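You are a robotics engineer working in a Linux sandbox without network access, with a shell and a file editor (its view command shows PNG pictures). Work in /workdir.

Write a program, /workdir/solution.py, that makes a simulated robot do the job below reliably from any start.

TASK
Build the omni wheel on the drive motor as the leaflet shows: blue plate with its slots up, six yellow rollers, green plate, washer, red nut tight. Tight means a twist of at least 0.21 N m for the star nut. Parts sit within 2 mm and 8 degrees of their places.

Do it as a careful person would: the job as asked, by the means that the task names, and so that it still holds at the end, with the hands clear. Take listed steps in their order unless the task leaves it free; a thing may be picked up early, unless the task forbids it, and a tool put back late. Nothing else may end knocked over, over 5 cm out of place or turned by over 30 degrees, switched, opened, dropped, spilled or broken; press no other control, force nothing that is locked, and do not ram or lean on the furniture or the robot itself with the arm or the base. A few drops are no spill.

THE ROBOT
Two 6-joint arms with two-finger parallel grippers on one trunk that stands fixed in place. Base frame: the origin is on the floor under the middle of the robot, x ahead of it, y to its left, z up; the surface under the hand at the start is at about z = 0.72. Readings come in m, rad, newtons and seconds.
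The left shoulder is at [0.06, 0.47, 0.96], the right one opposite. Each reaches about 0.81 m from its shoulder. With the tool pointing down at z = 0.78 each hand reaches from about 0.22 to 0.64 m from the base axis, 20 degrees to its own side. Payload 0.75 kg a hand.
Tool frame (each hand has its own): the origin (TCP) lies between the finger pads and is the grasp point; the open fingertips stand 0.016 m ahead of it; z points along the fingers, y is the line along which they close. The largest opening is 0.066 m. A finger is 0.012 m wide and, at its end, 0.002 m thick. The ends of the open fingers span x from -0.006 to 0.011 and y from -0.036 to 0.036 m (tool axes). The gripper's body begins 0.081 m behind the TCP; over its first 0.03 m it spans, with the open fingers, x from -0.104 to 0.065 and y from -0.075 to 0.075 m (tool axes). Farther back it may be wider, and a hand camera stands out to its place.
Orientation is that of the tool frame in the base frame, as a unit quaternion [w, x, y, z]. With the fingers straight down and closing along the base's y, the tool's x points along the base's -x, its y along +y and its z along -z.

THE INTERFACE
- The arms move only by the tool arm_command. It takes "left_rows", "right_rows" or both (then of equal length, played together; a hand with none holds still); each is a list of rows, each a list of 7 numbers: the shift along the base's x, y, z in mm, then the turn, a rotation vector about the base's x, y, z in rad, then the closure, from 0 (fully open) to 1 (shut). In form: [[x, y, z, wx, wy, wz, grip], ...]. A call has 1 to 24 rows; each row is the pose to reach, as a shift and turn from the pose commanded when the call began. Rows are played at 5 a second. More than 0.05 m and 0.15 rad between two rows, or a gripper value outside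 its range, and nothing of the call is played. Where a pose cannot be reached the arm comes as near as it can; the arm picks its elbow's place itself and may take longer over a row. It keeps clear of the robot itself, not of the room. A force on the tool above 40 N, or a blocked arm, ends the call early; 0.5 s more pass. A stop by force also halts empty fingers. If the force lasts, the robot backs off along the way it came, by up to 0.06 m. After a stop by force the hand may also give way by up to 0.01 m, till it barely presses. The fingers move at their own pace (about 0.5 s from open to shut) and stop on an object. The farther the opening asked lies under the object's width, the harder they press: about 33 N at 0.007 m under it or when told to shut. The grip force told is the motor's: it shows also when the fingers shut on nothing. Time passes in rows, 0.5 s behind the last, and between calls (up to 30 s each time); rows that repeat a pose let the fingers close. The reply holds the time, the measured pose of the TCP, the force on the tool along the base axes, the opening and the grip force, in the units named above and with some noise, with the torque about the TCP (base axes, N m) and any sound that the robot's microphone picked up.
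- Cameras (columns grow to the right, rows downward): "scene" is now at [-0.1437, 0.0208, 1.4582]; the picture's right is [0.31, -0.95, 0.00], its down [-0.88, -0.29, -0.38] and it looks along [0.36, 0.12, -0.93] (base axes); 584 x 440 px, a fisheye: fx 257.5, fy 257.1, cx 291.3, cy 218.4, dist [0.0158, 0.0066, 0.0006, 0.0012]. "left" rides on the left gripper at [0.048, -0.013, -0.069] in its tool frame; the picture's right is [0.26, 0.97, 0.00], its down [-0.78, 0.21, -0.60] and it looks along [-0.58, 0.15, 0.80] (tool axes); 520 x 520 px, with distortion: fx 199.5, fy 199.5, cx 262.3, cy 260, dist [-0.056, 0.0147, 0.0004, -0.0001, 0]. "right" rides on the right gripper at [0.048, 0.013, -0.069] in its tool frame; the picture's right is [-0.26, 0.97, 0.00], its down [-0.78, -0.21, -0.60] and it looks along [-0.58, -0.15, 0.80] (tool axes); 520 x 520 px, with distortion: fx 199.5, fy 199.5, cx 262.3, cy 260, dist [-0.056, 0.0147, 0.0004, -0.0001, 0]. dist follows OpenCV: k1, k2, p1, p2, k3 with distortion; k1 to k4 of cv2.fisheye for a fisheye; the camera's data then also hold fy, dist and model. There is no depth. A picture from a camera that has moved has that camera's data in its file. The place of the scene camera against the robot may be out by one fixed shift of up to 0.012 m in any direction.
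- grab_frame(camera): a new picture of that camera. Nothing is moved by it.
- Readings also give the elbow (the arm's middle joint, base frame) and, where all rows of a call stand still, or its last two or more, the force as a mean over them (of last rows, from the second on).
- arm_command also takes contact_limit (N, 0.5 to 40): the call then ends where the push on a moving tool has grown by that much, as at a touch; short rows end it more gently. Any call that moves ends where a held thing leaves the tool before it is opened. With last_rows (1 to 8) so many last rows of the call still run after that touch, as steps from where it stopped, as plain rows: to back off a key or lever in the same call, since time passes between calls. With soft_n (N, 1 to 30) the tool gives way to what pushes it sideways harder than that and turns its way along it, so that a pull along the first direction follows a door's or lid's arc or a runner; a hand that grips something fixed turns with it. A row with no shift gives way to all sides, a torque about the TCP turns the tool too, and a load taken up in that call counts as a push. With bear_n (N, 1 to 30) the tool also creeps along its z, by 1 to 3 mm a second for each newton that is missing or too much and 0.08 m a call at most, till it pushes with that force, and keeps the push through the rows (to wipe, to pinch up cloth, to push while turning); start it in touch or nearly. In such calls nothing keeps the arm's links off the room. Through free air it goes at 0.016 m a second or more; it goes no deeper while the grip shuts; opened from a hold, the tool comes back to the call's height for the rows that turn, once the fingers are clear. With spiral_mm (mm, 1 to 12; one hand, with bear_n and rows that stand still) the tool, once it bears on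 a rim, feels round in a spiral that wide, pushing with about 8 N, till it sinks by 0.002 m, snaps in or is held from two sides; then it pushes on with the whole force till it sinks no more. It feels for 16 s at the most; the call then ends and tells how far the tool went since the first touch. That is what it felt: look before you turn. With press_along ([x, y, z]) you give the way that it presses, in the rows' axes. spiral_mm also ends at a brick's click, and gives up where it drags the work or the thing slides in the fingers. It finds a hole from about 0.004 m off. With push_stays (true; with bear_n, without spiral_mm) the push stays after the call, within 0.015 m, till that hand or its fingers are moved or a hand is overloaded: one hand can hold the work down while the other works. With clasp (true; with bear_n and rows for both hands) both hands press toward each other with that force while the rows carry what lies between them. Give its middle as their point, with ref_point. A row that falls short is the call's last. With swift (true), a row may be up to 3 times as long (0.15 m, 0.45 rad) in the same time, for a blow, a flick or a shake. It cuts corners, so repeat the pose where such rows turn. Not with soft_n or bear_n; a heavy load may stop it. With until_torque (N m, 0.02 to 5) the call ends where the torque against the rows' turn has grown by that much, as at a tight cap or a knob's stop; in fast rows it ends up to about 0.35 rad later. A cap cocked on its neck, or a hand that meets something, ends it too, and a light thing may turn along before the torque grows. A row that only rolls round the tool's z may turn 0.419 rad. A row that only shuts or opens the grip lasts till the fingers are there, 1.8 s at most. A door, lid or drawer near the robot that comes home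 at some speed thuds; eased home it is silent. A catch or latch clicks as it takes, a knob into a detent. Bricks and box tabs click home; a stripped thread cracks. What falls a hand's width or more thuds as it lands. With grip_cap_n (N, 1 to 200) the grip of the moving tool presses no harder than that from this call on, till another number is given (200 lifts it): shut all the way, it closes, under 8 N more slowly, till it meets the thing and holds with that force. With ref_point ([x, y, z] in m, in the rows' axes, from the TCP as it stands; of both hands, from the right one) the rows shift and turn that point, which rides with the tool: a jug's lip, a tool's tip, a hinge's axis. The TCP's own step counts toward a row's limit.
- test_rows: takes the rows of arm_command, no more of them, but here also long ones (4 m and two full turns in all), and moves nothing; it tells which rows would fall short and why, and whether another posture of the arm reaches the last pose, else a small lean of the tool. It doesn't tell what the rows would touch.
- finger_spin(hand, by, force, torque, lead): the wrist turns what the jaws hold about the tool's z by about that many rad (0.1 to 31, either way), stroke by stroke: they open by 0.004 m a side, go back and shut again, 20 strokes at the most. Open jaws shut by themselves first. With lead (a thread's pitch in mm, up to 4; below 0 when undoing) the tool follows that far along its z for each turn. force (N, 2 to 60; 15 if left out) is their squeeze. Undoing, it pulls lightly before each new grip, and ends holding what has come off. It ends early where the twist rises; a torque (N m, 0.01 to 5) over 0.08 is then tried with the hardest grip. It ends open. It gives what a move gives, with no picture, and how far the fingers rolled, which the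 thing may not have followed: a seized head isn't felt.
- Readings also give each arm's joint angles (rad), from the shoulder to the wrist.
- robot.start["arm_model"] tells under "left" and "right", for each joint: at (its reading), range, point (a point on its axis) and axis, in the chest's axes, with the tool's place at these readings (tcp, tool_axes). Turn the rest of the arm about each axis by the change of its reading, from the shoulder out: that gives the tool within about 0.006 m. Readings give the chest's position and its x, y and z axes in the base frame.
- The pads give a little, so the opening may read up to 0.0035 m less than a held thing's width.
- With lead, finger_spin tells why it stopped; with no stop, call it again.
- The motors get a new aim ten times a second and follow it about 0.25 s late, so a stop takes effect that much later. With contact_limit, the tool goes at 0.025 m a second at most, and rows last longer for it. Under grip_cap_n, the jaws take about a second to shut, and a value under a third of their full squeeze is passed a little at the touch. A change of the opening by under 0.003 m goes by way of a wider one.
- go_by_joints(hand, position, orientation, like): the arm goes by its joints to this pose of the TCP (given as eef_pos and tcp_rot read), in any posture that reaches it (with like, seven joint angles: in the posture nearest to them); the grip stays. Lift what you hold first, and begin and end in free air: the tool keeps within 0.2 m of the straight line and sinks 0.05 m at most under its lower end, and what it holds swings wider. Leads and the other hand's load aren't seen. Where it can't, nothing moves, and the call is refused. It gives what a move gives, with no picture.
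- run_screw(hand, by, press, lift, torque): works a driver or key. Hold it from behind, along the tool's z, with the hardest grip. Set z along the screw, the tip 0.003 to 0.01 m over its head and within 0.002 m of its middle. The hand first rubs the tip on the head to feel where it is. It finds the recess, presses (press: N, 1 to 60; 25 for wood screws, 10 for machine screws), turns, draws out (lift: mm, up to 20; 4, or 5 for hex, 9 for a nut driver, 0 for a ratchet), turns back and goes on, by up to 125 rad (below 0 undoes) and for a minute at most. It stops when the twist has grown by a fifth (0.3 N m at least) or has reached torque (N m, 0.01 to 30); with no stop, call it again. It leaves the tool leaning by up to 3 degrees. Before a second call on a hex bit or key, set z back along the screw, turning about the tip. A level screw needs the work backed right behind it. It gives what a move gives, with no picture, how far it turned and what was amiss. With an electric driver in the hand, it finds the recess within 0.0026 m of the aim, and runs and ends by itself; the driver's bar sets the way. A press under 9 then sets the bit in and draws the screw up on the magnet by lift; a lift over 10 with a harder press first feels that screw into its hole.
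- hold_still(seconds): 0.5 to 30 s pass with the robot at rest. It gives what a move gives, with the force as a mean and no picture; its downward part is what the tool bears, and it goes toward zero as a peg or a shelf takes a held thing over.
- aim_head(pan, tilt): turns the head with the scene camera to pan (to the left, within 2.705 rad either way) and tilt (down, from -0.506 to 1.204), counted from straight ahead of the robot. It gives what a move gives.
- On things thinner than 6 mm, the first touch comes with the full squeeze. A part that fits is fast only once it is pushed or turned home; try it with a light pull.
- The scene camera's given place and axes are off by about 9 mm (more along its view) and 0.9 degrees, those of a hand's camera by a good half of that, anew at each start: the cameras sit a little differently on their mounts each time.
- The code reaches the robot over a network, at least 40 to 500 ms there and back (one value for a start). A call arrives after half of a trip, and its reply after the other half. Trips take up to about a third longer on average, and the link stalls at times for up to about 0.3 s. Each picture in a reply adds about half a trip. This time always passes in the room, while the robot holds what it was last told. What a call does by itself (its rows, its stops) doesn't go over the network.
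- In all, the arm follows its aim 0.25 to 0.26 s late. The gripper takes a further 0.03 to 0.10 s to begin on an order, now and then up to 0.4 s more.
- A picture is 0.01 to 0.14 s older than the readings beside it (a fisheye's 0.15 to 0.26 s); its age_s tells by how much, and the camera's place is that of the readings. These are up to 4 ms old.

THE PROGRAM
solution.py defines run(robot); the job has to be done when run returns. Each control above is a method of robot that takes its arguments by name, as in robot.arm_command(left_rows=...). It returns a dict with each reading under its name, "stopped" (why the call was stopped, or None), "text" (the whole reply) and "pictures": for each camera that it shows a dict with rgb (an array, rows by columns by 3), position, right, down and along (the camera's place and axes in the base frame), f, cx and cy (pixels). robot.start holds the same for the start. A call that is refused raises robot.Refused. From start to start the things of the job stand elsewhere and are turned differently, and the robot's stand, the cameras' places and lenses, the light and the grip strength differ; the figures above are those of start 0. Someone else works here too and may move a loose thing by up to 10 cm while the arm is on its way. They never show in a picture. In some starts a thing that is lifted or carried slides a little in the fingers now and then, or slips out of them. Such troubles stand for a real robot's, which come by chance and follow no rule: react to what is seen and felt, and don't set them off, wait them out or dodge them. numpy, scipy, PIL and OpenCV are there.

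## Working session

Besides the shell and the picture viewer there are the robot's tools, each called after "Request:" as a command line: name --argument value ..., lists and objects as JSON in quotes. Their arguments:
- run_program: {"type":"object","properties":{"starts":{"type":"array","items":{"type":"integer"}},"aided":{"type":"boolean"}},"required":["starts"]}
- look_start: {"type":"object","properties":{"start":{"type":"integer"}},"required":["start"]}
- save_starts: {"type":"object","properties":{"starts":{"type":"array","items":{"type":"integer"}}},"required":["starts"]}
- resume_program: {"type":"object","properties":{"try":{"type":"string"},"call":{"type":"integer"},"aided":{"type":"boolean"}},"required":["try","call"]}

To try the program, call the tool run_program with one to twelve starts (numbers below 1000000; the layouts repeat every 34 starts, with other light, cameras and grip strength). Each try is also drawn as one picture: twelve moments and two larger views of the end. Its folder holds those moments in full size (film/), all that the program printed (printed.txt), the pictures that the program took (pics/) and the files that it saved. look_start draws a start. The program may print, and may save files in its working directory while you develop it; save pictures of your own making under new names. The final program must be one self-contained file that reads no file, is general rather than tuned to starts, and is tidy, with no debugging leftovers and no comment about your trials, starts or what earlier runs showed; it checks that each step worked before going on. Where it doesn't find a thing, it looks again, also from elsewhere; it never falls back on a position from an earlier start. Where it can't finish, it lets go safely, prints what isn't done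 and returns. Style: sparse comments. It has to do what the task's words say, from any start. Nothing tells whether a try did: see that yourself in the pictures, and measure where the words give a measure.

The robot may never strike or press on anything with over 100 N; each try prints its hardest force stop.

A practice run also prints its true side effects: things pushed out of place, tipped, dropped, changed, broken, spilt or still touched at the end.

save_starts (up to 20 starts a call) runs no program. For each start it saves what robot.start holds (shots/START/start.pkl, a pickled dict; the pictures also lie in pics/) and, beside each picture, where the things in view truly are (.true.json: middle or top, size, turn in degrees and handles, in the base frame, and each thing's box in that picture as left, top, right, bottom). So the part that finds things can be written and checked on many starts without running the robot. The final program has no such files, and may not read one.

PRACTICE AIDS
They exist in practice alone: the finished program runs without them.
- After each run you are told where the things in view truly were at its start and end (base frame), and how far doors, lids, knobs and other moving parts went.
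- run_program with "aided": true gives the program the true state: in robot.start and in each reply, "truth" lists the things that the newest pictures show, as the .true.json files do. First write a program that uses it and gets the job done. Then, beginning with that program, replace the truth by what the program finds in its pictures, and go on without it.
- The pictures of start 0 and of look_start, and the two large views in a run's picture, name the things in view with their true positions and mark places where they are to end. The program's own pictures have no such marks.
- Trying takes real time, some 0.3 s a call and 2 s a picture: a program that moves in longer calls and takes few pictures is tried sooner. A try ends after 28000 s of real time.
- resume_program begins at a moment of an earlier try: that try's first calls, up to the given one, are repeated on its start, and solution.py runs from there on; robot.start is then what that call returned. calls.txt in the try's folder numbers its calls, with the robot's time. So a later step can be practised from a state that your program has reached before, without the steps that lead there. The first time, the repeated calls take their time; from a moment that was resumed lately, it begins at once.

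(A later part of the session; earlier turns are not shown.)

```bash
cd /workdir; cat src/d_fit.py src/e_arm.py
```

```text
# ---------------------------------------------------------------- fitting shapes to pictures

def outline(view, shape, T, others=(), creases=False, clear=2.5):
    """Visible edge points of a shape at pose T in the camera's frame.

    Gives their indices, pixels and outward normals in the picture."""
    eye = inv(T)[:3, 3]
    sight = shape.points - eye
    f1, f2 = (sight * shape.n1).sum(1) < 0, (sight * shape.n2).sum(1) < 0
    wanted = f1 != f2
    if creases:
        wanted |= f1 & f2 & ((shape.n1 * shape.n2).sum(1) < 0.8)
    idx = np.flatnonzero(wanted)
    X = apply(T, shape.points[idx])
    uv = view.project(X)
    along = view.project(X + 0.1 * MM * shape.tangents[idx] @ T[:3, :3].T) - uv
    normal = unit(along[:, ::-1] * [1, -1])
    side = view.project(X + 0.1 * MM * (shape.n1[idx] + shape.n2[idx]) @ T[:3, :3].T) - uv
    normal *= np.where((normal * side).sum(1) < 0, -1, 1)[:, None]
    ok = view.inside(uv, 5) & (X[:, 2] > 0.01) & (np.linalg.norm(along, axis=1) > 0.02 * view.f[0] * MM / X[:, 2])
    idx, X, uv, normal = idx[ok], X[ok], uv[ok], normal[ok]
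    if len(idx) == 0:
        return idx, uv, normal
    far = np.linalg.norm(X, axis=1)
    if creases:
        ok = shape.reach_from_camera(T, view.rays(uv + 0.3 * normal)) > far - 1.0 * MM
    else:
        ok = np.ones(len(idx), bool)
        for d in (0.3, clear):
            ok[ok] = np.isinf(shape.reach_from_camera(T, view.rays(uv[ok] + d * normal[ok])))
    for other, where in others:
        for d in (-clear, clear):
            ok[ok] = other.reach_from_camera(where, view.rays(uv[ok] + d * normal[ok])) > far[ok]
    return idx[ok], uv[ok], normal[ok]


def colour_edges(view, colour, uv, normal, span):
    """Offsets along the normals to where the colour ends, and how sure each is."""
    steps = np.arange(-span - 2, span + 2.01, 0.5)
    v = view.sample(view.colour(colour), uv[:, None] + steps[:, None] * normal[:, None])
    drop = (v[:, :-8] + v[:, 2:-6] - v[:, 6:-2] - v[:, 8:]) / 2
    steps = steps[4:-4]
    best = np.argmax(drop * np.exp(-0.5 * (steps / (1.2 * span)) ** 2), 1)
    sure = drop[np.arange(len(uv)), best]
    offset = steps[best]
    fine = np.arange(-2.5, 2.51, 0.5)
    for _ in range(2):
        c = view.sample(view.rgb, uv[:, None] + (offset[:, None] + fine)[..., None] * normal[:, None])
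        inner, outer = c[:, :2].mean(1), c[:, -2:].mean(1)
        across = inner - outer
        share = ((c - outer[:, None]) * across[:, None]).sum(-1) / ((across * across).sum(-1)[:, None] + 1)
        offset = offset + np.clip(np.clip(share, 0, 1).sum(1) * 0.5 - 2.75, -1.2, 1.2)
    return offset, ramp(sure, 0.2, 0.5)


def plain_edges(view, uv, normal, span):
    """The same for any edge, whatever its colours."""
    steps = np.arange(-span - 1.5, span + 1.51, 0.5)
    along = normal[:, None, ::-1] * [1, -1]
    at = uv[:, None] + steps[:, None] * normal[:, None]
    c = sum(view.sample(view.rgb, at + s * along) for s in (-1, 0, 1)) / 3
    rise = np.linalg.norm(c[:, 4:] - c[:, :-4], axis=-1) / ((c[:, 4:] + c[:, :-4]).mean(-1) + 60)
    steps = steps[2:-2]
    peak = (rise[:, 1:-1] >= rise[:, :-2]) & (rise[:, 1:-1] >= rise[:, 2:])
    worth = np.minimum(rise[:, 1:-1], 0.25) * peak * np.exp(-0.5 * (steps[1:-1] / (0.6 * span)) ** 2)
    best, row = np.argmax(worth, 1) + 1, np.arange(len(uv))
    a, b, c = rise[row, best - 1], rise[row, best], rise[row, best + 1]
    offset = steps[best] + 0.5 * np.clip((a - c) / (2 * (a - 2 * b + c) - 1e-9), -0.5, 0.5)
    return offset, ramp(b, 0.03, 0.12) * (worth.max(1) > 0)


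def slide_outline(view, shape, T, colour, others, radius):
    """Slides the outline over the picture; gives the best match's score and pose."""
    _, uv, normal = outline(view, shape, T, others, creases=colour is None)
    if len(uv) < 12:
        return 0.0, T
    picked = np.linspace(0, len(uv) - 1, min(len(uv), 160)).astype(int)
    radius = int(np.ceil(radius))
    image = view.colour(colour)[..., None] if colour else view.slopes()
    image = np.pad(image, ((radius, radius), (radius, radius), (0, 0)), mode="edge")

    def window(at):
        u, v = np.round(at).astype(int)
        return image[v:v + 2 * radius + 1, u:u + 2 * radius + 1]

    if colour:
        score = sum(window(p - 1.5 * n) - window(p + 1.5 * n) for p, n in zip(uv[picked], normal[picked]))[..., 0]
    else:
        score = sum(np.clip((np.abs(window(p) @ n) - np.abs(window(p) @ [n[1], -n[0]])) / 0.05, -0.5, 1)
                    for p, n in zip(uv[picked], normal[picked]))
    best = np.array(np.unravel_index(np.argmax(score), score.shape))[::-1] - radius
    middle = uv.mean(0)
    R = turn_between(*view.rays(np.array([middle, middle + best])))
    pivot = view.rays(middle) * np.linalg.norm(apply(T, shape.points.mean(0)))
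    return score.max() / len(picked), shifted(T, R @ pivot - pivot)


def shift_dark_shape(view, shape, T, wanted):
    """Shifts a dark shape in space till it is darker just inside its outline than just outside."""
    idx, _, normal = outline(view, shape, T)
    idx, normal = idx[wanted[idx]][::2], normal[wanted[idx]][::2]
    light = cv2.GaussianBlur(np.log(view.rgb.mean(-1) + 10), (0, 0), 1.0)
    for step, count in ((2 * MM, 8), (0.6 * MM, 3)):
        shifts = (np.mgrid[(slice(-count, count + 1),) * 3].reshape(3, -1).T * step)[:, None]
        uv = view.project(apply(T, shape.points[idx]) + shifts)
        rise = view.sample(light, uv + 2500 * step * normal) - view.sample(light, uv - 2500 * step * normal)
        T = shifted(T, shifts[np.clip(rise, -0.4, 0.4).mean(1).argmax(), 0])
    return T


class Fit:
    """A shape's pose in the camera's frame, with what the picture tells about it.

    share is the part of the outline that was found, count its length in steps of four pixels."""

    def __init__(self, T, info, share, count):
        self.T, self.info, self.share, self.count = T, info, share, count


def fit_shape(view, shape, T, colour=None, others=(), prior=None, spans=(8, 5, 3, 2, 2), wanted=None):
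    """Moves the pose T till the shape's edges lie on the picture's.

    prior is (pose, 6x6 information) for shifts and turns about the shape's origin."""
    T0, firm = prior if prior else (T, np.diag([1 / 0.05 ** 2] * 3 + [1 / 0.5 ** 2] * 3))
    for span in spans:
        idx, uv, normal = outline(view, shape, T, others, creases=colour is None and wanted is None)
        if wanted is not None:
            idx, uv, normal = (a[wanted[idx]] for a in (idx, uv, normal))
        if len(idx) < 12:
            return Fit(T, np.zeros((6, 6)), 0.0, 0.0)
        offset, sure = colour_edges(view, colour, uv, normal, span) if colour else plain_edges(view, uv, normal, span)
        goal = uv + offset[:, None] * normal
        # Neighbouring pixels tell much the same, so a point counts by the length that it stands for.
        X = apply(T, shape.points[idx])
        ends = view.project(X + shape.lengths[idx, None] * shape.tangents[idx] @ T[:3, :3].T)
        weight = np.minimum(np.linalg.norm(ends - uv, axis=1), 4) / 4
        for _ in range(3):
            X = apply(T, shape.points[idx])
            at = view.project(X)
            slope = np.stack([((view.project(X + 1e-5 * e) - at) * normal).sum(1) for e in np.eye(3)], 1) / 1e-5
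            J = np.c_[slope, np.cross(X - T[:3, 3], slope)]
            miss = ((goal - at) * normal).sum(1)
            scale = 0.25 * span
            w = weight * sure / (1 + (miss / scale) ** 2) ** 2 / max(scale, 0.5) ** 2
            info = J.T @ (J * w[:, None])
            T = nudged(T, np.linalg.solve(info + firm, J.T @ (w * miss) + firm @ gap(T, T0)))
    count = (weight * (np.abs(miss) < 1.0) * (sure > 0.3)).sum()
    return Fit(T, info, count / weight.sum(), count)


# ---------------------------------------------------------------- arms

def rx(a):
    c, s = np.cos(a), np.sin(a)
    return np.array([[1.0, 0, 0], [0, c, -s], [0, s, c]])


def ry(a):
    c, s = np.cos(a), np.sin(a)
    return np.array([[c, 0, s], [0, 1.0, 0], [-s, 0, c]])


DOWN = np.diag([-1.0, 1.0, -1.0])
AHEAD = ry(np.pi / 2)


def facing(yaw, lean=0.0, side=0.0):
    """Fingers down, the camera looking along yaw; lean tips them that way, side to the left of it."""
    return rz(yaw) @ ry(-lean) @ rx(side) @ DOWN


class Chain:
    """Kinematics of one arm. The angles are signed as for the right arm."""

    def __init__(self, model, chest):
        points = np.array(model["point"])
        self.shoulder = points[1] + chest
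        upper = points[3] - points[1]
        self.upper = np.linalg.norm(upper)
        self.fore = np.linalg.norm(points[5] - points[3])
        self.hand = np.linalg.norm(model["tcp"] - points[5])
        self.crook = np.arcsin(upper @ np.cross(model["axis"][1], UP) / self.upper) - model["at"][1]
        mirror = np.sign(model["axis"][0][2])
        self.signs = np.array([mirror, 1, 1, mirror, 1, mirror])
        self.limits = np.array(model["range"])[[0, 1, 3, 4, 5, 6]]
        self.offset, self.stand = np.zeros(6), np.eye(3)

    def frames(self, q):
        """The tool's pose, and each joint's axis and a point on it."""
        q = q + self.offset
        A = self.stand @ rz(q[0])
        elbow = self.shoulder + self.upper * (A @ ry(q[1] + self.crook))[:, 2]
        B = A @ ry(q[1] + q[2] - np.pi / 2)
        wrist = elbow + self.fore * B[:, 0]
        C = B @ rx(q[3]) @ ry(q[4])
        T = pose(wrist + self.hand * C[:, 0], C @ rx(q[5]) @ AHEAD)
        return (T, np.array([A[:, 2], A[:, 1], A[:, 1], B[:, 0], C[:, 1], C[:, 0]]),
                np.array([self.shoulder, self.shoulder, elbow, wrist, wrist, wrist]))

    def fk(self, q):
        return self.frames(q)[0]

    def jacobian(self, q):
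        T, axes, points = self.frames(q)
        return np.c_[np.cross(axes, T[:3, 3] - points), axes].T

    def sag(self, q):
        """How far gravity pulls each joint from its aim."""
        T, axes, points = self.frames(q)
        weight = points[3] + np.array([[0], [0.25], [0.25], [1], [1], [0]]) * (T[:3, 3] - points[3])
        return (np.cross(weight - points, -UP) * axes).sum(1) * [0, 0.040, 0.030, 0.06, 0.022, 0]

    def ik(self, T):
        """Joint angles for a pose, elbow up and wrist bent down; None beyond the reach."""
        w = (T[:3, 3] - self.hand * T[:3, 2] - self.shoulder) @ self.stand
        far = np.linalg.norm(w)
        bend = (far ** 2 - self.upper ** 2 - self.fore ** 2) / (2 * self.upper * self.fore)
        if abs(bend) > 1:
            return None
        bend = np.arccos(bend)
        q0 = heading(w)
        q1 = (np.arctan2(np.hypot(w[0], w[1]), w[2]) - self.crook
              - np.arctan2(self.fore * np.sin(bend), self.upper + self.fore * np.cos(bend)))
        q2 = bend + self.crook
        M = (self.stand @ rz(q0) @ ry(q1 + q2 - np.pi / 2)).T @ T[:3, :3] @ AHEAD.T
        return np.array([q0, q1, q2, np.arctan2(M[1, 0], -M[2, 0]), np.arccos(np.clip(M[0, 0], -1, 1)),
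                         np.arctan2(M[0, 1], M[0, 2])]) - self.offset

    def ease(self, q):
        """Room in rad to the nearest limit, stretched elbow or straight wrist."""
        if q is None:
            return -1.0
        return min((q - self.limits[:, 0]).min(), (self.limits[:, 1] - q).min(), q[2] - self.crook - 0.2, q[4] - 0.2)


class Interrupted(Exception):
    """A move ended early."""


class Arm:
    """Moves one arm to a fraction of a millimetre by leading each joint through its friction.

    A joint sticks while its aim is within some play around it; the middle and the
    half width of that play are learnt from the moves."""

    WIDE = 0.066
    PLAY = np.array([4, 10.5, 8, 3, 1.5, 3]) * 1e-3

    def __init__(self, robot, name):
        self.robot, self.name = robot, name
        self.chain = Chain(robot.start["arm_model"][name], np.array(robot.start["chest position"]))
        self.play = np.r_[np.zeros(6), self.PLAY]
        self.doubt = np.diag(np.r_[np.full(6, 0.003), 0.3 * self.PLAY] ** 2)
        self.closure = 0.0
        self.read(robot.start)
        self.sent = self.q.copy()
        self.mount = inv(self.chain.fk(self.q)) @ View(robot.start["pictures"][name]).T
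        self.true = copy.deepcopy(self.chain)
        self.held = None

    def read(self, reply):
        q = np.array(reply[self.name + "_joint angles"])[[0, 1, 3, 4, 5, 6]] * self.chain.signs
        told = pose(reply[self.name + "_eef_pos"], Rotation.from_quat(np.roll(reply[self.name + "_tcp_rot"], -1)).as_matrix())
        trust = np.array([12, 12, 12, 1.5, 1.5, 1.5])
        J = trust[:, None] * self.chain.jacobian(q)
        self.q = q + np.linalg.solve(J.T @ J + np.eye(6), J.T @ (trust * gap(self.chain.fk(q), told)))
        self.opening = reply[self.name + "_opening"]
        self.squeeze = reply[self.name + "_grip_force"]
        self.reply = reply

    def tool(self):
        return self.true.fk(self.q)

    def middle(self, q):
        return self.play[:6] - self.chain.sag(q)

    def send(self, aims, closure=None, **options):
        """Plays joint aims as rows."""
        self.closure = self.closure if closure is None else closure
        poses = [self.chain.fk(self.sent)]
        for T in map(self.chain.fk, aims):
            d = gap(poses[-1], T)
            n = 1 + int(max(np.linalg.norm(d[:3]) / 0.048, np.linalg.norm(d[3:]) / 0.145))
            poses += [nudged(poses[-1], d * (i + 1) / n) for i in range(n)]
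        for i in range(0, len(poses) - 1, 24):
            rows = np.array([gap(poses[i], T) for T in poses[i + 1:i + 25]])
            self.play_rows(rows, **options)
        self.sent = np.array(aims[-1])

    def play_rows(self, rows, **options):
        rows = np.round(rows * [1e3, 1e3, 1e3, 1, 1, 1], 7)
        rows = np.c_[rows, np.full(len(rows), self.closure)]
        self.read(self.robot.arm_command(**{self.name + "_rows": rows.tolist()}, **options))
        if rows[:, 3:6].any():
            # The tool's commanded turn is met only to a few thousandths of a radian, anew each time.
            spread = 0.003 * np.linalg.pinv(self.chain.jacobian(self.q), 0.01)[:, 3:]
            self.doubt[:6, :6] += spread @ spread.T
        if self.reply["stopped"]:
            self.sent = self.q.copy()
            self.doubt[:6, :6] += np.diag(self.PLAY ** 2)
            raise Interrupted(self.reply["stopped"])

    def jump(self, T):
        """Goes to a pose by the robot's own joint move, which also pins down the commanded pose."""
        x, y, z, w = Rotation.from_matrix(T[:3, :3]).as_quat().tolist()
        self.read(self.robot.go_by_joints(hand=self.name, position=T[:3, 3].tolist(), orientation=[w, x, y, z]))
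        self.sent = self.chain.ik(T)

    def learn(self, before, way):
        """Takes in where the joints came to rest, having last been led this way."""
        travel = np.abs(self.q - before)
        drift = 0.0002 + 0.004 * min(travel.max(), 0.5)
        self.doubt += drift ** 2 * np.diag(np.r_[0.3, 1, 1, 0.3, 0.3, 0.3, np.full(6, 0.05)])
        for j in range(6):
            slack = self.sent[j] - self.q[j] - self.middle(self.q)[j]
            if abs(slack) > self.play[6 + j]:
                side = np.sign(slack)
            elif way[j] and ((self.q[j] - before[j]) * way[j] > 0.0015 or travel[j] > 0.03):
                side = way[j]
            else:
                continue
            h = np.eye(12)[j] + side * np.eye(12)[6 + j]
            gain = self.doubt @ h / (h @ self.doubt @ h + 0.0005 ** 2)
            self.play += gain * (slack - side * self.play[6 + j])
            self.play[6:] = np.clip(self.play[6:], 0.3 * self.PLAY, 2.5 * self.PLAY)
            self.doubt -= np.outer(gain, h @ self.doubt)

    def follow(self, path, free=True, closure=None, **options):
        """Takes the joints through these angles; free says that nothing is touched on the way."""
        before, last, way, aims = self.q, self.q, np.zeros(6), []
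        for q in path:
            way = np.where(np.abs(q - last) > 2e-4, np.sign(q - last), way)
            if not aims:
                aims.append(last + self.middle(last) + self.play[6:] * way)
            aims.append(q + self.middle(q) + self.play[6:] * way)
            last = q
        self.send(aims + aims[-1:], closure, **options)
        if free:
            self.learn(before, way)

    def inch(self, q, pace=0.004, free=True):
        """A short move to the tool's place at q, if it can be done without commanding a turn."""
        J = self.chain.jacobian(self.q)
        step = (self.chain.fk(q) - self.chain.fk(self.q))[:3, 3]
        per_shift = np.linalg.inv(self.chain.jacobian(self.sent))[:, :3]
        slack, half = self.sent - self.q - self.middle(self.q), self.play[6:]
        slack = np.clip(slack, -half - 0.0005, half + 0.0005) if free else slack

        def moved(shift):
            pull = slack + per_shift @ shift
            return pull - np.clip(pull, -half, half)

        shift = step
        for _ in range(150):
            shift = shift + 0.5 * (step - J[:3] @ moved(shift))
        ways = np.array([J[:3] @ moved(s * shift) for s in np.linspace(0.1, 1, 10)])
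        astray = np.linalg.norm(ways - np.clip(ways @ unit(step), 0, None)[:, None] * unit(step), axis=1).max()
        turn = np.linalg.norm(J[3:] @ (self.q + moved(shift) - q))
        n = 1 + int(np.linalg.norm(step) / pace)
        goal = self.chain.ik(shifted(self.chain.fk(self.sent), shift))
        if astray > 0.4 * MM or turn > 0.012 or np.linalg.norm(ways[-1] - step) > 0.05 * MM or goal is None:
            return self.follow(np.linspace(self.q, q, n + 1)[1:], free)
        before, way = self.q, np.sign(moved(shift))
        self.play_rows(np.outer(np.minimum(np.arange(1, n + 2) / n, 1), np.r_[shift, 0, 0, 0]))
        self.sent = goal
        if free:
            self.learn(before, way)

    def divide(self, a, b, step):
        """Joint angles from a to b, a row apart."""
        poses = [self.chain.fk(q) for q in np.linspace(a, b, 9)]
        rate = max(max(np.linalg.norm(d[:3]) / step, np.linalg.norm(d[3:]) / 0.12)
                   for d in map(gap, poses, poses[1:]))
        return list(np.linspace(a, b, 2 + int(8 * rate))[1:])

    def jaws(self, width, **options):
        self.closure = float(np.clip(1 - width / self.WIDE, 0, 1))
        self.play_rows(np.zeros((2, 6)), **options)
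```

```bash
cd /workdir; cat src/f_parts.py src/g_room.py src/h_gauge.py src/i_scene.py
```

```text
# ---------------------------------------------------------------- the parts (sizes in mm)

class Kind:
    """A kind of part. Its origin lies `rest` above what it stands on; it looks the same every `period`."""

    def __init__(self, name, colour, pieces, rest, radius, height, period, spacing=0.8):
        self.name, self.colour, self.period = name, colour, period
        self.shape = Shape(pieces, spacing * MM)
        self.rest, self.radius, self.height = rest * MM, radius * MM, height * MM


def motor_pieces():
    shaft = np.vstack([prism(hexagon(5.95), 80.15, 104), prism(hexagon(5), 104.9, 104.9)])
    bolts = [prism(ring(3.87, 12) + at, 6.45, 10.9) for at in square(41.4)]
    return [prism(square(50), 0, 6.3), prism(square(1) * [25.7, 25.2], 6.45, 28.5),
            lathe([(17.1, 28.5), (17.1, 42)]), lathe([(18.4, 42), (18.4, 67.9)]), lathe([(13.9, 75.1), (13.9, 80)]),
            shaft, lathe([(3.8, 104.9), (3.8, 123.8), (2.8, 124.8)], 16)] + bolts


def nut_pieces():
    a = np.linspace(-0.5, 0.5, 11) * SIXTH
    side, top = (np.vstack([(r + 1.5 * np.cos(6 * a))[:, None] * np.c_[np.cos(a), np.sin(a)], [0, 0]])
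                 for r in (14.8, 13.8))
    return sixfold([np.vstack([prism(side, 14.8, 24), prism(top, 25, 25)])]) + [lathe([(9.8, 0), (9.8, 15.8)], 24)]


def washer_pieces():
    inner, outer = ring(4.6, 24), ring(12.5, 24)
    return [prism([inner[k - 1], inner[k], outer[k - 1], outer[k]], 0, 5) for k in range(24)]


MOTOR = Kind("motor", None, motor_pieces(), 0, 70, 125, None, 1.2)
BLUE = Kind("blue plate", "blue", sixfold([hex_sector(6.6, 22.56, -8.85, 0), post(22.56, 11.9, 42.5, -8.85, 0)]),
            8.85, 42.5, 9, SIXTH)
GREEN = Kind("green plate", "green", [prism(hexagon(22.69, SIXTH / 2), 0, 3.5), lathe([(12.2, 0), (12.2, 16)], 24)]
             + sixfold([post(22.69, 11.8, 42.5, 0, 3.5)]), 0, 42.5, 16, SIXTH)
ROLLER = Kind("roller", "yellow", [lathe([(10.5 - 2.3 * s * s, 11.18 * s) for s in np.linspace(-1, 1, 9)])
                                   @ ry(np.pi / 2).T], 10.5, 15.5, 21, np.pi)
WASHER = Kind("washer", None, washer_pieces(), 0, 12.5, 5, None)
NUT = Kind("nut", "red", nut_pieces(), 0, 16.3, 25, SIXTH)

COLLAR_TOP, HEX_TOP, SHAFT_TOP = 80 * MM, 105 * MM, 125 * MM
POCKET = 34 * MM

# The middle of the fingers' end edges, in the tool's frame.
TIP = np.array([3.6, 0, 16.16]) * MM


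def finger_section(h):
    """Corners of a finger h mm above its end; y counts outward from where it grips."""
    return [[x, y, 16.16 - h] for x in (-1.24 - 0.363 * h, 8.43 + 0.198 * h) for y in (0.1 * h, 1.62 + 0.451 * h)]


def finger_pieces():
    base = [[x, y, z] for x, z in ((-20, -72), (20, -72), (-26, -55), (27.5, -55), (27.5, -48), (19.5, -38), (-21, -38))
            for y in (0.1 * (16 - z), 28)]
    return [np.array(finger_section(0) + finger_section(66)) * MM, np.array(base) * MM]


def fingers(opening):
    """Both fingers as one shape, and which of its points are fit to measure by."""
    one = [piece + [0, opening / 2, 0] for piece in finger_pieces()]
    shape = Shape(one + [piece * [1, -1, 1] for piece in one], 1.2 * MM)
    return shape, shape.points[:, 2] > np.where(shape.points[:, 0] > 0, -0.008, -0.033)


# ---------------------------------------------------------------- keeping clear

class Block:
    """An obstacle: a box, or an upright cylinder if it has two half sizes."""

    def __init__(self, T, half, margin=0.0):
        self.back, self.half, self.margin = inv(T), np.array(half, float), margin

    def distance(self, X):
        p = np.abs(apply(self.back, X))
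        if len(self.half) == 2:
            p = np.stack([np.hypot(p[..., 0], p[..., 1]), p[..., 2]], -1)
        d = p - self.half
        return np.linalg.norm(np.maximum(d, 0), axis=-1) + np.minimum(d.max(-1), 0) - self.margin


def box(T, low, high, margin=0.0):
    low, high = np.array(low) * MM, np.array(high) * MM
    return Block(T @ pose((low + high) / 2), (high - low) / 2, margin)


def drum(T, radius, z0, z1, margin=0.0):
    return Block(T @ pose((0, 0, (z0 + z1) / 2 * MM)), (radius * MM, (z1 - z0) / 2 * MM), margin)


def lattice(xs, ys, zs, pad):
    return np.array([[x, y, z, pad] for x in xs for y in ys for z in zs]) * MM


# Rows of x, y, z and a radius, in the tool's frame; a finger's y counts outward from its pad.
FINGER = np.vstack([lattice(np.linspace(2.5 - 5 - 0.36 * h, 2.5 + 5 + 0.30 * h, 5),
                            [1 + 0.1 * h, 1 + 0.42 * min(h, 60)], [15 - h], 1 + 0.04 * h)
                    for h in (0, 3, 6, 10, 14, 19, 24, 30, 37, 45, 54, 64, 76)])
GRIPPER = np.vstack([lattice([-16, 16], np.linspace(-69, 69, 11), [-82, -102], 12),
                     lattice([-40, -60], [-15, 15], [-110, -125], 12),
                     lattice([-80], [-16, 0, 16], [-87, -125], 12),
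                     lattice([-98], [-16, 0, 16], [-96, -112], 12),
                     lattice([35, 56], [-13, 13], [-72, -85], 14),
                     lattice([0], [0], [-125, -150, -175, -200], 42)])


def hand_points(opening):
    one = FINGER + [0, opening / 2, 0, 0]
    return np.vstack([one, one * [1, -1, 1, 1], GRIPPER])


def clearance(points, blocks):
    """Least distance between rows of x, y, z, radius and the blocks."""
    return np.min([(b.distance(points[..., :3]) - points[..., 3]).min(-1) for b in blocks], 0)


def carried(T, points):
    return np.c_[apply(T, points[:, :3]), points[:, 3]]


def arm_points(chain, q, tool):
    T, _, joints = chain.frames(q)
    fore = np.c_[np.linspace(joints[2], joints[3], 8), np.full(8, 0.04)]
    return np.vstack([carried(T, tool), fore])


def room_blocks(station):
    """Wall, window sill and leaflet; station lies on the table under the leaflet's middle."""
    face = station @ pose((-0.096, 0, 0), ry(0.505))
    return [box(station, (105, -1500, -500), (600, 1500, 1500), 0.006),
            box(station, (48, -560, 265), (300, 1500, 320), 0.01),
            box(face, (0, -210, -20), (200, 210, 303), 0.002)]


def route(chain, q0, q1, tool, blocks, room=0.012):
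    """Joint angles to pass on a clear way from q0 to q1, or None."""
    def free(q):
        return clearance(arm_points(chain, q, tool), blocks)

    def drawn_back(q, back, up):
        T = chain.fk(q)
        inward = unit((chain.shoulder - T[:3, 3]) * [1, 1, 0])
        return chain.ik(shifted(T, up * UP + back * inward))

    def clear(a, b):
        n = 2 + int(np.abs(b - a) @ [60, 60, 40, 20, 20, 10])
        qs = np.linspace(a, b, n)
        points = np.array([arm_points(chain, q, tool) for q in qs])
        # Close to either end the way may be as narrow as it is there.
        need = room
        for end, slack in ends:
            away = np.linalg.norm(points[:, :, :3] - end[:, :3], axis=-1).max(1)
            need = np.minimum(need, min(slack, room) - 0.001 + 0.15 * away)
        return (clearance(points, blocks) >= need).all()

    ends = [(arm_points(chain, q, tool), free(q)) for q in (q0, q1)]
    offs = [(0, 0), (0, 0.03), (0.03, 0.05), (0.0, 0.08), (0.06, 0.08), (0.05, 0.14), (0.12, 0.06), (0.12, 0.14),
            (0.2, 0.17)]
    stops = []
    for q in (q0, q1):
        near = [(np.hypot(*off), drawn_back(q, *off)) for off in offs]
        stops.append([(cost, s) for cost, s in near if chain.ease(s) > -0.1 and (cost == 0 or clear(q, s))])
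    for _, a, b in sorted(((c0 + c1, a, b) for c0, a in stops[0] for c1, b in stops[1]), key=lambda w: w[0]):
        if clear(a, b):
            return [a, b, q1]
    return None


# ---------------------------------------------------------------- where things truly are

class Thing:
    """A part at pose T: in the base frame, or in the tool's frame of the arm that holds it."""

    def __init__(self, kind, T):
        self.kind, self.T, self.holder = kind, T, None

    def place(self):
        return self.holder.tool() @ self.T if self.holder else self.T


class Gauge:
    """A Kalman filter over the poses of things and the errors of the arms.

    An arm's errors are its joints' offsets, its camera's mount and its stand."""

    ERRORS = np.array([12, 8, 8, 45, 30, 45] + [5, 5, 5, 7, 7, 7] + [4, 4, 2, 5, 5, 1]) * 1e-3
    WANDER = np.array([1, 1.5, 1.5, 2, 2, 2]) * 1e-3

    def __init__(self, arms):
        self.arms, self.things = list(arms), []
        self.P = np.diag(np.tile(self.ERRORS, len(self.arms)) ** 2)
        self.lens = {arm.name: arm.mount for arm in self.arms}
        self.seen_at = {arm.name: arm.q for arm in self.arms}

    def slot(self, thing):
        first = 18 * len(self.arms) + 6 * self.things.index(thing)
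        return slice(first, first + 6)

    def forget(self, thing):
        if thing in self.things:
            keep = np.delete(np.arange(len(self.P)), self.slot(thing))
            self.P = self.P[np.ix_(keep, keep)]
            self.things.remove(thing)

    def expect(self, thing, spread):
        """Starts a thing afresh, with these standard deviations in mm and mrad."""
        self.forget(thing)
        self.things.append(thing)
        self.P = np.pad(self.P, (0, 6))
        self.loosen(thing, spread)

    def loosen(self, thing, spread):
        self.P[self.slot(thing), self.slot(thing)] += np.diag((np.array(spread) * 1e-3) ** 2)

    def tie(self, thing, other, spread):
        """Starts a thing afresh that sits on another."""
        self.expect(thing, spread)
        J = np.eye(len(self.P))
        J[self.slot(thing), self.slot(other)] = self.lever(other.T[:3, 3], thing.T[:3, 3])
        self.P = J @ self.P @ J.T

    @staticmethod
    def lever(pivot, point):
        """How a shift and a turn about the pivot move a pose at the point."""
        return np.block([[np.eye(3), np.cross(np.eye(3), point - pivot).T], [np.zeros((3, 3)), np.eye(3)]])

    def camera(self, arm):
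        return arm.tool() @ self.lens[arm.name]

    def take(self, arm, picture):
        view = View(picture)
        q = arm.chain.ik(view.T @ inv(arm.mount))
        arm.q = arm.q if q is None else q
        first = 18 * self.arms.index(arm)
        travel = np.abs(arm.q - self.seen_at[arm.name]).max()
        self.P[first:first + 6, first:first + 6] += np.diag(self.WANDER ** 2 * min(travel, 1.0) + 1e-4 ** 2)
        self.seen_at[arm.name] = arm.q
        view.arm, view.T = arm, self.camera(arm)
        view.fingers, view.wanted = fingers(arm.opening)
        return view

    def predict(self, arm, thing):
        """A thing's pose in the camera's frame, and its Jacobian; no thing means the fingers."""
        tool, axes, points = arm.true.frames(arm.q)
        camera = tool @ self.lens[arm.name]
        place = thing.place() if thing else tool
        at, first = place[:3, 3], 18 * self.arms.index(arm)
        from_tool = np.kron(np.eye(2), tool[:3, :3])
        J = np.zeros((6, len(self.P)))
        J[:, first + 6:first + 12] = -self.lever(camera[:3, 3], at) @ from_tool
        if thing and thing.holder:
            J[:, self.slot(thing)] = from_tool
        elif thing:
            J[:, self.slot(thing)] = np.eye(6)
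            J[:, first:first + 6] = -np.c_[np.cross(axes, at - points), axes].T
            J[:, first + 12:first + 18] = -self.lever(points[0], at)
        return inv(camera) @ place, np.kron(np.eye(2), camera[:3, :3].T) @ J

    def update(self, J, info, pull):
        gain = self.P @ J.T @ np.linalg.inv(np.eye(len(J)) + info @ J @ self.P @ J.T)
        step = gain @ pull
        self.P -= gain @ info @ J @ self.P
        self.P = (self.P + self.P.T) / 2
        for arm, d in zip(self.arms, step[:18 * len(self.arms)].reshape(-1, 18)):
            arm.true.offset = arm.true.offset + d[:6]
            self.lens[arm.name] = nudged(self.lens[arm.name], d[6:12])
            arm.true.shoulder = arm.true.shoulder + d[12:15]
            arm.true.stand = rot(d[15:]) @ arm.true.stand
        for thing in self.things:
            thing.T = nudged(thing.T, step[self.slot(thing)])

    def settle(self, thing, z, spread):
        """Takes in that a thing's origin is at the height z."""
        J = np.eye(len(self.P))[self.slot(thing)][2:3]
        self.update(J, np.array([[spread ** -2]]), np.array([(z - thing.T[2, 3]) / spread ** 2]))

    def in_the_way(self, view, thing):
        """Shapes that may hide a thing, with their poses in the camera's frame."""
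        back = inv(self.camera(view.arm))
        near = [t for t in self.things if t is not thing and (
            t.holder is view.arm or np.linalg.norm(t.place()[:2, 3] - thing.place()[:2, 3]) < 0.12)]
        return [(view.fingers, inv(self.lens[view.arm.name]))] + [(t.kind.shape, back @ t.place()) for t in near]

    def match(self, view, thing, turns=(0.0,)):
        """Fits a thing, or the fingers, around where it is expected, without taking the result in."""
        T, J = self.predict(view.arm, thing)
        far = np.linalg.norm(T[:3, 3])
        shape, colour = (thing.kind.shape, thing.kind.colour) if thing else (view.fingers, None)
        others = self.in_the_way(view, thing) if thing else ()
        # What no picture tells better: the edges' bias, above all along the line of sight.
        floor = np.diag([(0.0006 * far) ** 2] * 3 + [0.003 ** 2] * 3)
        floor[:3, :3] += 0.004 ** 2 * np.outer(T[:3, 3], T[:3, 3])
        spread = J @ self.P @ J.T + floor
        across = np.eye(3) - np.outer(T[:3, 3], T[:3, 3]) / far ** 2
        blur = np.sqrt(np.linalg.eigvalsh(across @ spread[:3, :3] @ across)[-1]) * view.f[0] / far
        starts, spans = [T], (3, 2, 2)
        if thing is None and blur > 1:
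            starts, spans = [shift_dark_shape(view, shape, T, view.wanted)], (5, 4, 3, 2, 2)
        elif blur > 1 or len(turns) > 1:
            up = view.T[2, :3]
            tries = [slide_outline(view, shape, nudged(T, np.r_[0, 0, 0, a * up]), colour, others, min(3 * blur + 1, 45))
                     for a in turns]
            starts, spans = [t for _, t in sorted(tries, key=lambda t: -t[0])[:3]], (5, 4, 3, 2, 2)
        firm = np.linalg.inv(spread)
        fit = max((fit_shape(view, shape, start, colour, others, (T, firm), spans, None if thing else view.wanted)
                   for start in starts), key=lambda f: f.share)
        d = gap(T, fit.T)
        soften = np.linalg.inv(np.eye(6) + fit.info @ floor)
        fit.J, fit.odd = J, d @ firm @ d
        fit.info, fit.pull = soften @ fit.info, soften @ (fit.info + firm) @ d
        L("fit", view, thing, fit, d, blur)
        return fit

    def measure(self, view, thing, share=0.55, turns=(0.0,)):
        """Looks for a thing where it is expected; says whether it was found there."""
        fit = self.match(view, thing, turns)
        if fit.share < share or fit.count < 7 or fit.odd > 40:
            return False
        self.update(fit.J, fit.info, fit.pull)
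        view.T = self.camera(view.arm)
        return True


# ---------------------------------------------------------------- finding things

LEAFLET_FACE = pose((-0.096, 0, 0), ry(0.505))
LEAFLET = Shape([prism([(0, -210), (0, 210), (1, 210), (1, -210)], 0, 300)], 4 * MM)
LEAFLET_ROOM = Shape([prism([(-2, -216), (-2, 216), (1, 216), (1, -216)], -2, 310)], 0.1)
# Coloured drawings on the leaflet: mm to the right of its middle, and up from its lower edge.
DRAWINGS = {"blue": [(-49, 216), (-18, 254)],
            "yellow": [(87, 254), (-194, 26), (-111, 26), (177, 60), (117, 60)],
            "green": [(152, 218), (186, 251), (-153, 22), (48, 95)],
            "red": [(-16, 123), (-51, 91), (48, 113), (147, 60)]}
BESIDE_LEAFLET = np.array([-0.085, -0.287, 0])


def find_station(view):
    """The pose on the table under the leaflet's middle, and a score for it from 0 to 1."""
    spots = [(cv2.GaussianBlur(cv2.dilate(view.colour(name), np.ones((3, 3))), (0, 0), 1.5),
              apply(LEAFLET_FACE, np.array([(0, -u, v) for u, v in at]) * MM)) for name, at in DRAWINGS.items()]
    feet = np.stack(np.meshgrid(np.arange(0.3, 0.85, 0.008), np.arange(-0.5, 0.9, 0.008), [TABLE]), -1).reshape(-1, 1, 3)
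    best = (0.0, None)
    for yaw in np.arange(-12, 13, 3) * DEG:
        score = sum(np.sqrt(view.sample(image, view.pixels(feet + at @ rz(yaw).T))).mean(1) for image, at in spots) / 4
        best = max(best, (score.max(), pose(feet[score.argmax(), 0], rz(yaw))), key=lambda b: b[0])
    score, station = best
    if station is None:
        return None, 0.0
    T = inv(view.T) @ station @ LEAFLET_FACE
    back = np.kron(np.eye(2), view.T[:3, :3].T)
    firm = back @ np.diag(np.array([0.03, 0.02, 0.02, 0.012, 0.012, 0.05]) ** -2) @ back.T
    station = view.T @ fit_shape(view, LEAFLET, T, None, (), (T, firm), (5, 4, 3, 2, 2)).T @ inv(LEAFLET_FACE)
    return pose(station[:3, 3], rz(heading(station[:3, 0]))), score


def find_motor(view, station):
    """The motor's pose from the head's picture, and a score for it."""
    score, T = max((slide_outline(view, MOTOR.shape, inv(view.T) @ station @ pose(BESIDE_LEAFLET, rz(a * DEG)),
                                  None, (), 14) for a in range(-8, 9, 4)), key=lambda t: t[0])
    T = view.T @ T
    middle = view.on_level(view.pixels(apply(T, [[0, 0, 0.03]])), TABLE + 0.03)[0]
    return pose(np.r_[middle[:2], TABLE], rz(heading(T[:3, 0]))), score


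def on_table(station, X, margin=0.0):
    x, y = np.moveaxis(apply(inv(station), X)[..., :2], -1, 0)
    return (x > -0.31 + margin) & (x < 0.105 - margin) & (y > -0.67 + margin) & (y < 0.25 - margin)


def sightings(view, kind, station, hidden=(), strength=0.45):
    """Middles of the patches of a part's colour that lie on the table, the most like it first.

    hidden holds shapes and their poses in the base frame, where patches don't count."""
    level = TABLE + kind.height / 2 + 0.004
    image = view.colour(kind.colour)
    v, u = np.nonzero(image > strength)
    rays = view.rays(np.c_[u, v])
    X = view.on_level(np.c_[u, v], level)
    ok = on_table(station, X, -0.03)
    for shape, T in [(LEAFLET_ROOM, station @ LEAFLET_FACE), *hidden]:
        far = shape.reach_from_camera(inv(view.T) @ T, rays[ok])
        ok[ok] = far > np.linalg.norm(X[ok] - view.T[:3, 3], axis=1) + 0.004
    mask = np.zeros(image.shape, np.uint8)
    mask[v[ok], u[ok]] = 1
    labels = ndimage.label(cv2.dilate(mask, np.ones((3, 3))))[0][v[ok], u[ok]]
    X, found = X[ok], []
    # Each pixel's share of the area as seen from the front.
    area = ((X - view.T[:3, 3]) ** 2).sum(1) / view.f.prod() * (1 if view.fisheye else rays[ok, 2] ** 3)
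    whole = min(1.7 * kind.radius ** 2, 2600 * MM ** 2)
    for label in np.unique(labels):
        points, size = X[labels == label], area[labels == label].sum() / whole
        if size < 0.15:
            continue
        count = int(np.clip(round(size + 0.1), 1, 6)) if kind is ROLLER else 1
        along = np.linalg.svd(points - points.mean(0), full_matrices=False)[2][0]
        for part in np.array_split(points[np.argsort(points @ along)], count):
            found.append((abs(np.log(size / count)), part.mean(0)))
    return [p for _, p in sorted(found, key=lambda f: f[0])]
```

```bash
cd /workdir; cat dev/mk.sh dev/xl.py dev/fake.py dev/lib.py; cat shots/0/pics/*scene*.true.json | head -c 3000
```

```text
cd /workdir; cat $(ls src/*.py | grep -v z_run) dev/xl.py ${1:-tmp/e.py} > solution.py; python3 -m py_compile solution.py; date
import pickle,time
np.set_printoptions(precision=4,suppress=True,linewidth=200)
_LOG=[]; _SHOTS=[]
def L(*a): _LOG.append(' '.join(str(x) for x in a))
def mmdeg(g): return np.round(g*[1e3,1e3,1e3,1/DEG,1/DEG,1/DEG],1)
def shot(robot,arm,tag=''):
    r=robot.grab_frame(camera=arm.name); _SHOTS.append(dict(cam=arm.name,tag=tag,pic=r['pictures'][arm.name],truth=r.get('truth'),T=arm.T.copy(),q=arm.q.copy(),sent=arm.sent.copy(),opening=arm.opening,read={k:v for k,v in arm.reply.items() if k not in('pictures','truth','text')})); return View(r['pictures'][arm.name])
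def run(robot):
    t0=time.time()
    try: main(robot)
    except Exception:
        import traceback; L(traceback.format_exc()); print(traceback.format_exc()[-600:])
    open('log.txt','w').write('\n'.join(_LOG)+'\n'); pickle.dump((_SHOTS,robot.start.get('arm_model')),open('log.pkl','wb')); print('real',round(time.time()-t0))
def truth(t):
    t=t['things'] if isinstance(t,dict) else t
    d={}
    for x in t: d.setdefault(x['name'],[]).append(x)
    return d
# kinematic stand-in for the robot, to catch plain errors before a try
import pickle,json,sys,numpy as np,importlib.util,os
from scipy.spatial.transform import Rotation as Ro
spec=importlib.util.spec_from_file_location('sol','/workdir/solution.py'); S=importlib.util.module_from_spec(spec); spec.loader.exec_module(S)
class R:
    class Refused(Exception): pass
    def __init__(s,n):
        s.start=pickle.load(open(f'/workdir/shots/{n}/start.pkl','rb')); s.tr=json.load(open(f'/workdir/shots/{n}/pics/000_scene.true.json')); s.start['truth']=s.tr; s.r=dict(s.start); s.t=0;s.n=0
        s.ch={h:S.Chain(s.start['arm_model'][h],np.array(s.start['chest position'])) for h in('left','right')}
        s.T={h:s.ch[h].fk(np.array(s.r[h+'_joint angles'])[[0,1,3,4,5,6]]*s.ch[h].signs) for h in s.ch}
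    def put(s,h,T):
        s.T[h]=T; s.r[h+'_joint angles']=np.insert(s.ch[h].ik(T)*s.ch[h].signs,2,0).tolist(); s.r['clock']=s.t; s.r['stopped']=None; return dict(s.r)
    def go_by_joints(s,hand,position,orientation): return s.put(hand,S.pose(position,Ro.from_quat(np.roll(orientation,-1)).as_matrix()))
    def arm_command(s,**k):
        for h in s.ch:
            if h+'_rows' in k:
                r=np.array(k[h+'_rows']); d=np.diff(np.vstack([np.zeros(7),r]),axis=0); assert len(r)<=24 and np.linalg.norm(d[:,:3],axis=1).max()<50 and np.linalg.norm(d[:,3:6],axis=1).max()<0.15,d
                s.t+=0.2*len(r)+0.6; out=s.put(h,S.nudged(s.T[h],r[-1,:6]*[1e-3,1e-3,1e-3,1,1,1]))
        return out
    def aim_head(s,**k): return dict(s.r)
    def grab_frame(s,camera): s.n+=1; return dict(pictures=s.start['pictures'],truth=s.tr)
os.chdir('/workdir/tmp')
for n in sys.argv[1:]:
    S._LOG.clear(); S._SHOTS.clear(); r=R(n); S.run(r); print('\n'.join(S._LOG)); print('sim',r.t,'pics',r.n)
import os; os.environ['OPENBLAS_NUM_THREADS']='1'
from scipy.spatial import cKDTree
import glob,pickle,json,os,time,sys
for _f in sorted(glob.glob('/workdir/src/*.py')): exec(compile(open(_f).read(),_f,'exec'))
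np.set_printoptions(precision=4,suppress=True,linewidth=200)
def loadview(path):
    d=json.load(open(path[:-4]+'.json')); d['rgb']=cv2.imread(path)[:,:,::-1].copy(); return View(d)
def draw(view,items,r=None,size=520,centre=None,text=''):
    """items: (shape,T,creases,others)"""
    P=[]
    for it in items:
        idx,uv,n=outline(view,it[0],it[1],it[3] if len(it)>3 else (),creases=it[2] if len(it)>2 else False); P.append(uv)
    A=P[0] if len(P[0]) else np.array([[0,0],[520,520.]])
    c=(A.min(0)+A.max(0))/2 if centre is None else np.array(centre,float); r=r or (A.max(0)-A.min(0)).max()/2*1.15+4
    s=size/2/r; M=np.array([[s,0,size/2-s*c[0]],[0,s,size/2-s*c[1]]])
    im=cv2.warpAffine(np.clip(view.rgb,0,255).astype(np.uint8)[:,:,::-1].copy(),M,(size,size),flags=cv2.INTER_CUBIC)
    for uv,col in zip(P,[(0,0,255),(255,0,255),(0,255,0),(255,255,0)]*9):
        for q in uv*s+M[:,2]: cv2.circle(im,(int(q[0]*8),int(q[1]*8)),6,col,-1,cv2.LINE_AA,3)
    cv2.putText(im,text,(4,16),0,0.5,(0,255,255),1)
    return im
def sheet(ims,cols,out='/workdir/tmp/a.png'):
    ims=list(ims); H=max(i.shape[0] for i in ims);W=max(i.shape[1] for i in ims)
    ims=[cv2.copyMakeBorder(i,0,H-i.shape[0],0,W-i.shape[1],0) for i in ims]
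    while len(ims)%cols: ims.append(ims[0]*0)
    cv2.imwrite(out,np.vstack([np.hstack(ims[i:i+cols]) for i in range(0,len(ims),cols)]))
def orthoim(view,T,z,half,res,img=None):
    g=np.arange(-half,half+1e-9,res); X,Y=np.meshgrid(g,-g)
    uv=view.project(apply(T,np.stack([X,Y,X*0+z],-1)*MM)).astype(np.float32)
    return cv2.remap(view.rgb if img is None else img,uv,None,cv2.INTER_CUBIC)
def truth(t):
    t=t['things'] if isinstance(t,dict) else t
    d={}
    for x in t: d.setdefault(x['name'],[]).append(x)
    return d
def tune(build,par,obs,colour,iters=4,free=None,spans=(4,2,2),verbose=True):
    """obs: list of [view,T,others]; par: dict. Joint fit of dimensions and poses."""
    names=free or list(par)
    for it in range(iters):
        S=build(**par); Sd=[build(**{**par,n:par[n]+0.25}) for n in names]
        key=lambda D:np.c_[D.points,2e-3*(D.n1+D.n2)]; Sd=[D.points[cKDTree(key(D)).query(key(S))[1]]-S.points for D in Sd]; Sd=[e-S.tangents*(e*S.tangents).sum(1)[:,None] for e in Sd]; Sd=[e*(np.linalg.norm(e,axis=1)<0.6e-3)[:,None] for e in Sd]
        H=np.zeros((len(names),)*2); g=np.zeros(len(names)); sh=[]
        for o in obs:
            v=o[0]; oth=o[2] if len(o)>2 else ()
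            f=fit_shape(v,S,o[1],colour,oth,spans=spans); o[1]=T=f.T; sh.append((f.share,f.rms))
            idx,uv,n=outline(v,S,T,oth,creases=colour is None)
            if len(idx)<12: continue
            off,sure=colour_edges(v,colour,uv,n,2.5) if colour else plain_edges(v,uv,n,2.5)
            X=apply(T,S.points[idx]); slope=np.stack([((v.project(X+1e-5*e)-uv)*n).sum(1) for e in np.eye(3)],1)/1e-5
            J=np.c_[slope,np.cross(X-T[:3,3],slope)]; K=[]
            for e in Sd: K.append(((e[idx]@T[:3,:3].T)*slope).sum(1)/0.25)
            K=np.array(K).T; w=sure/(1+(off/0.9)**2)**2*np.minimum(S.lengths[idx]*v.f[0]/X[:,2],4)/4
            A=J.T@(J*w[:,None])+np.diag([1e2]*3+[1.]*3); B=J.T@(K*w[:,None]); Ai=np.linalg.inv(A)
            H+=K.T@(K*w[:,None])-B.T@Ai@B; g+=K.T@(w*off)-B.T@Ai@(J.T@(w*off))
        d=np.linalg.solve(H+np.eye(len(names))*2,g)
        for n,x in zip(names,d): par[n]+=float(np.clip(1.3*x,-1.5,1.5))
        if verbose: print(np.round(np.mean(sh,0),3),{k:round(x,2) for k,x in par.items()})
    return par
def run8(s):
    sh,_=pickle.load(open(f'/workdir/runs/008_start{s}/log.pkl','rb')); C=pickle.load(open(f'/workdir/tmp/cams{s}.pkl','rb')); T=truth(sh[0]['truth'])
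    l=T['wheel leaflet'][0]; S=pose([*l['centre'][:2],0.72],rz((l['yaw']+90)*DEG)); V=[]
    for i,o in enumerate(sh):
        v=View(o['pic']); v.read=v.T; v.T=C.get(i,v.T); v.tag=o['tag']; v.o=o; v.i=i; V.append(v)
    return V,T,S
def grid(im,half,res,step=10):
    im=np.clip(im,0,255).astype(np.uint8)[:,:,::-1].copy(); n=im.shape[0]
    for k in np.arange(-half//step*step,half+1,step):
        p=int(round((k+half)/res)); c=(0,255,255) if k else (0,0,255)
        cv2.line(im,(p,0),(p,6),c); cv2.line(im,(0,p),(6,p),c); cv2.line(im,(p,n-7),(p,n),c); cv2.line(im,(n-7,p),(n,p),c)
    return im
{"time_s": 0.0, "things": [{"name": "slotted plate", "centre": [0.392, -0.138, 0.742], "size": [0.082, 0.085, 0.01], "yaw": -71.0, "tilt": 0, "foot_top_z": [0.737, 0.747], "box": [374, 158, 397, 182]}, {"name": "wheel roller", "centre": [0.278, 0.31, 0.73], "size": [0.031, 0.021, 0.021], "yaw": -59.0, "tilt": 0, "foot_top_z": [0.72, 0.741]}, {"name": "wheel roller", "centre": [0.281, 0.178, 0.73], "size": [0.031, 0.021, 0.021], "yaw": 8.0, "tilt": 0, "foot_top_z": [0.72, 0.741], "box": [283, 166, 289, 175]}, {"name": "wheel roller", "centre": [0.286, 0.049, 0.73], "size": [0.031, 0.021, 0.021], "yaw": -111.0, "tilt": 0, "foot_top_z": [0.72, 0.741], "box": [320, 176, 328, 185]}, {"name": "wheel roller", "centre": [0.364, 0.063, 0.73], "size": [0.031, 0.021, 0.021], "yaw": -4.0, "tilt": 0, "foot_top_z": [0.72, 0.741]}, {"name": "wheel roller", "centre": [0.332, 0.163, 0.739], "size": [0.031, 0.021, 0.021], "yaw": 120.0, "tilt": 11, "foot_top_z": [0.727, 0.752]}, {"name": "wheel roller", "centre": [0.417, 0.138, 0.73], "size": [0.031, 0.021, 0.021], "yaw": 88.0, "tilt": 0, "foot_top_z": [0.72, 0.741]}, {"name": "cover plate", "centre": [0.558, -0.148, 0.728], "size": [0.082, 0.085, 0.016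], "yaw": 31.0, "tilt": 0, "foot_top_z": [0.72, 0.736], "box": [381, 129, 403, 148]}, {"name": "thick washer", "centre": [0.406, -0.222, 0.741], "size": [0.026, 0.025, 0.005], "yaw": -81.0, "tilt": 0, "foot_top_z": [0.739, 0.744], "box": [404, 171, 412, 178]}, {"name": "star nut", "centre": [0.355, -0.014, 0.732], "size": [0.033, 0.028, 0.025], "yaw": 143.0, "tilt": 0, "foot_top_z": [0.72, 0.745], "box": [344, 162, 353, 173]}, {"name": "plate holder", "centre": [0.397, -0.167, 0.731], "size": [0.156, 0.096, 0.022], "yaw": -81.0, "tilt": 0, "foot_top_z": [0.72, 0.742], "box": [369, 159, 413, 191]}, {"name": "roller holder", "centre": [0.355, 0.2, 0.726], "size": [0.156, 0.088, 0.012], "yaw": -90.0, "tilt": 0, "foot_top_z": [0.72, 0.732], "box": [260, 137, 312, 170]}, {"name": "wheel leaflet", "centre": [0.543, 0.301, 0.853], "size": [0.42, 0.193, 0.265], "yaw": -90.0, "tilt": 0, "foot_top_z": [0.72, 0.985], "box": [214, 38, 350, 143]}]}
```

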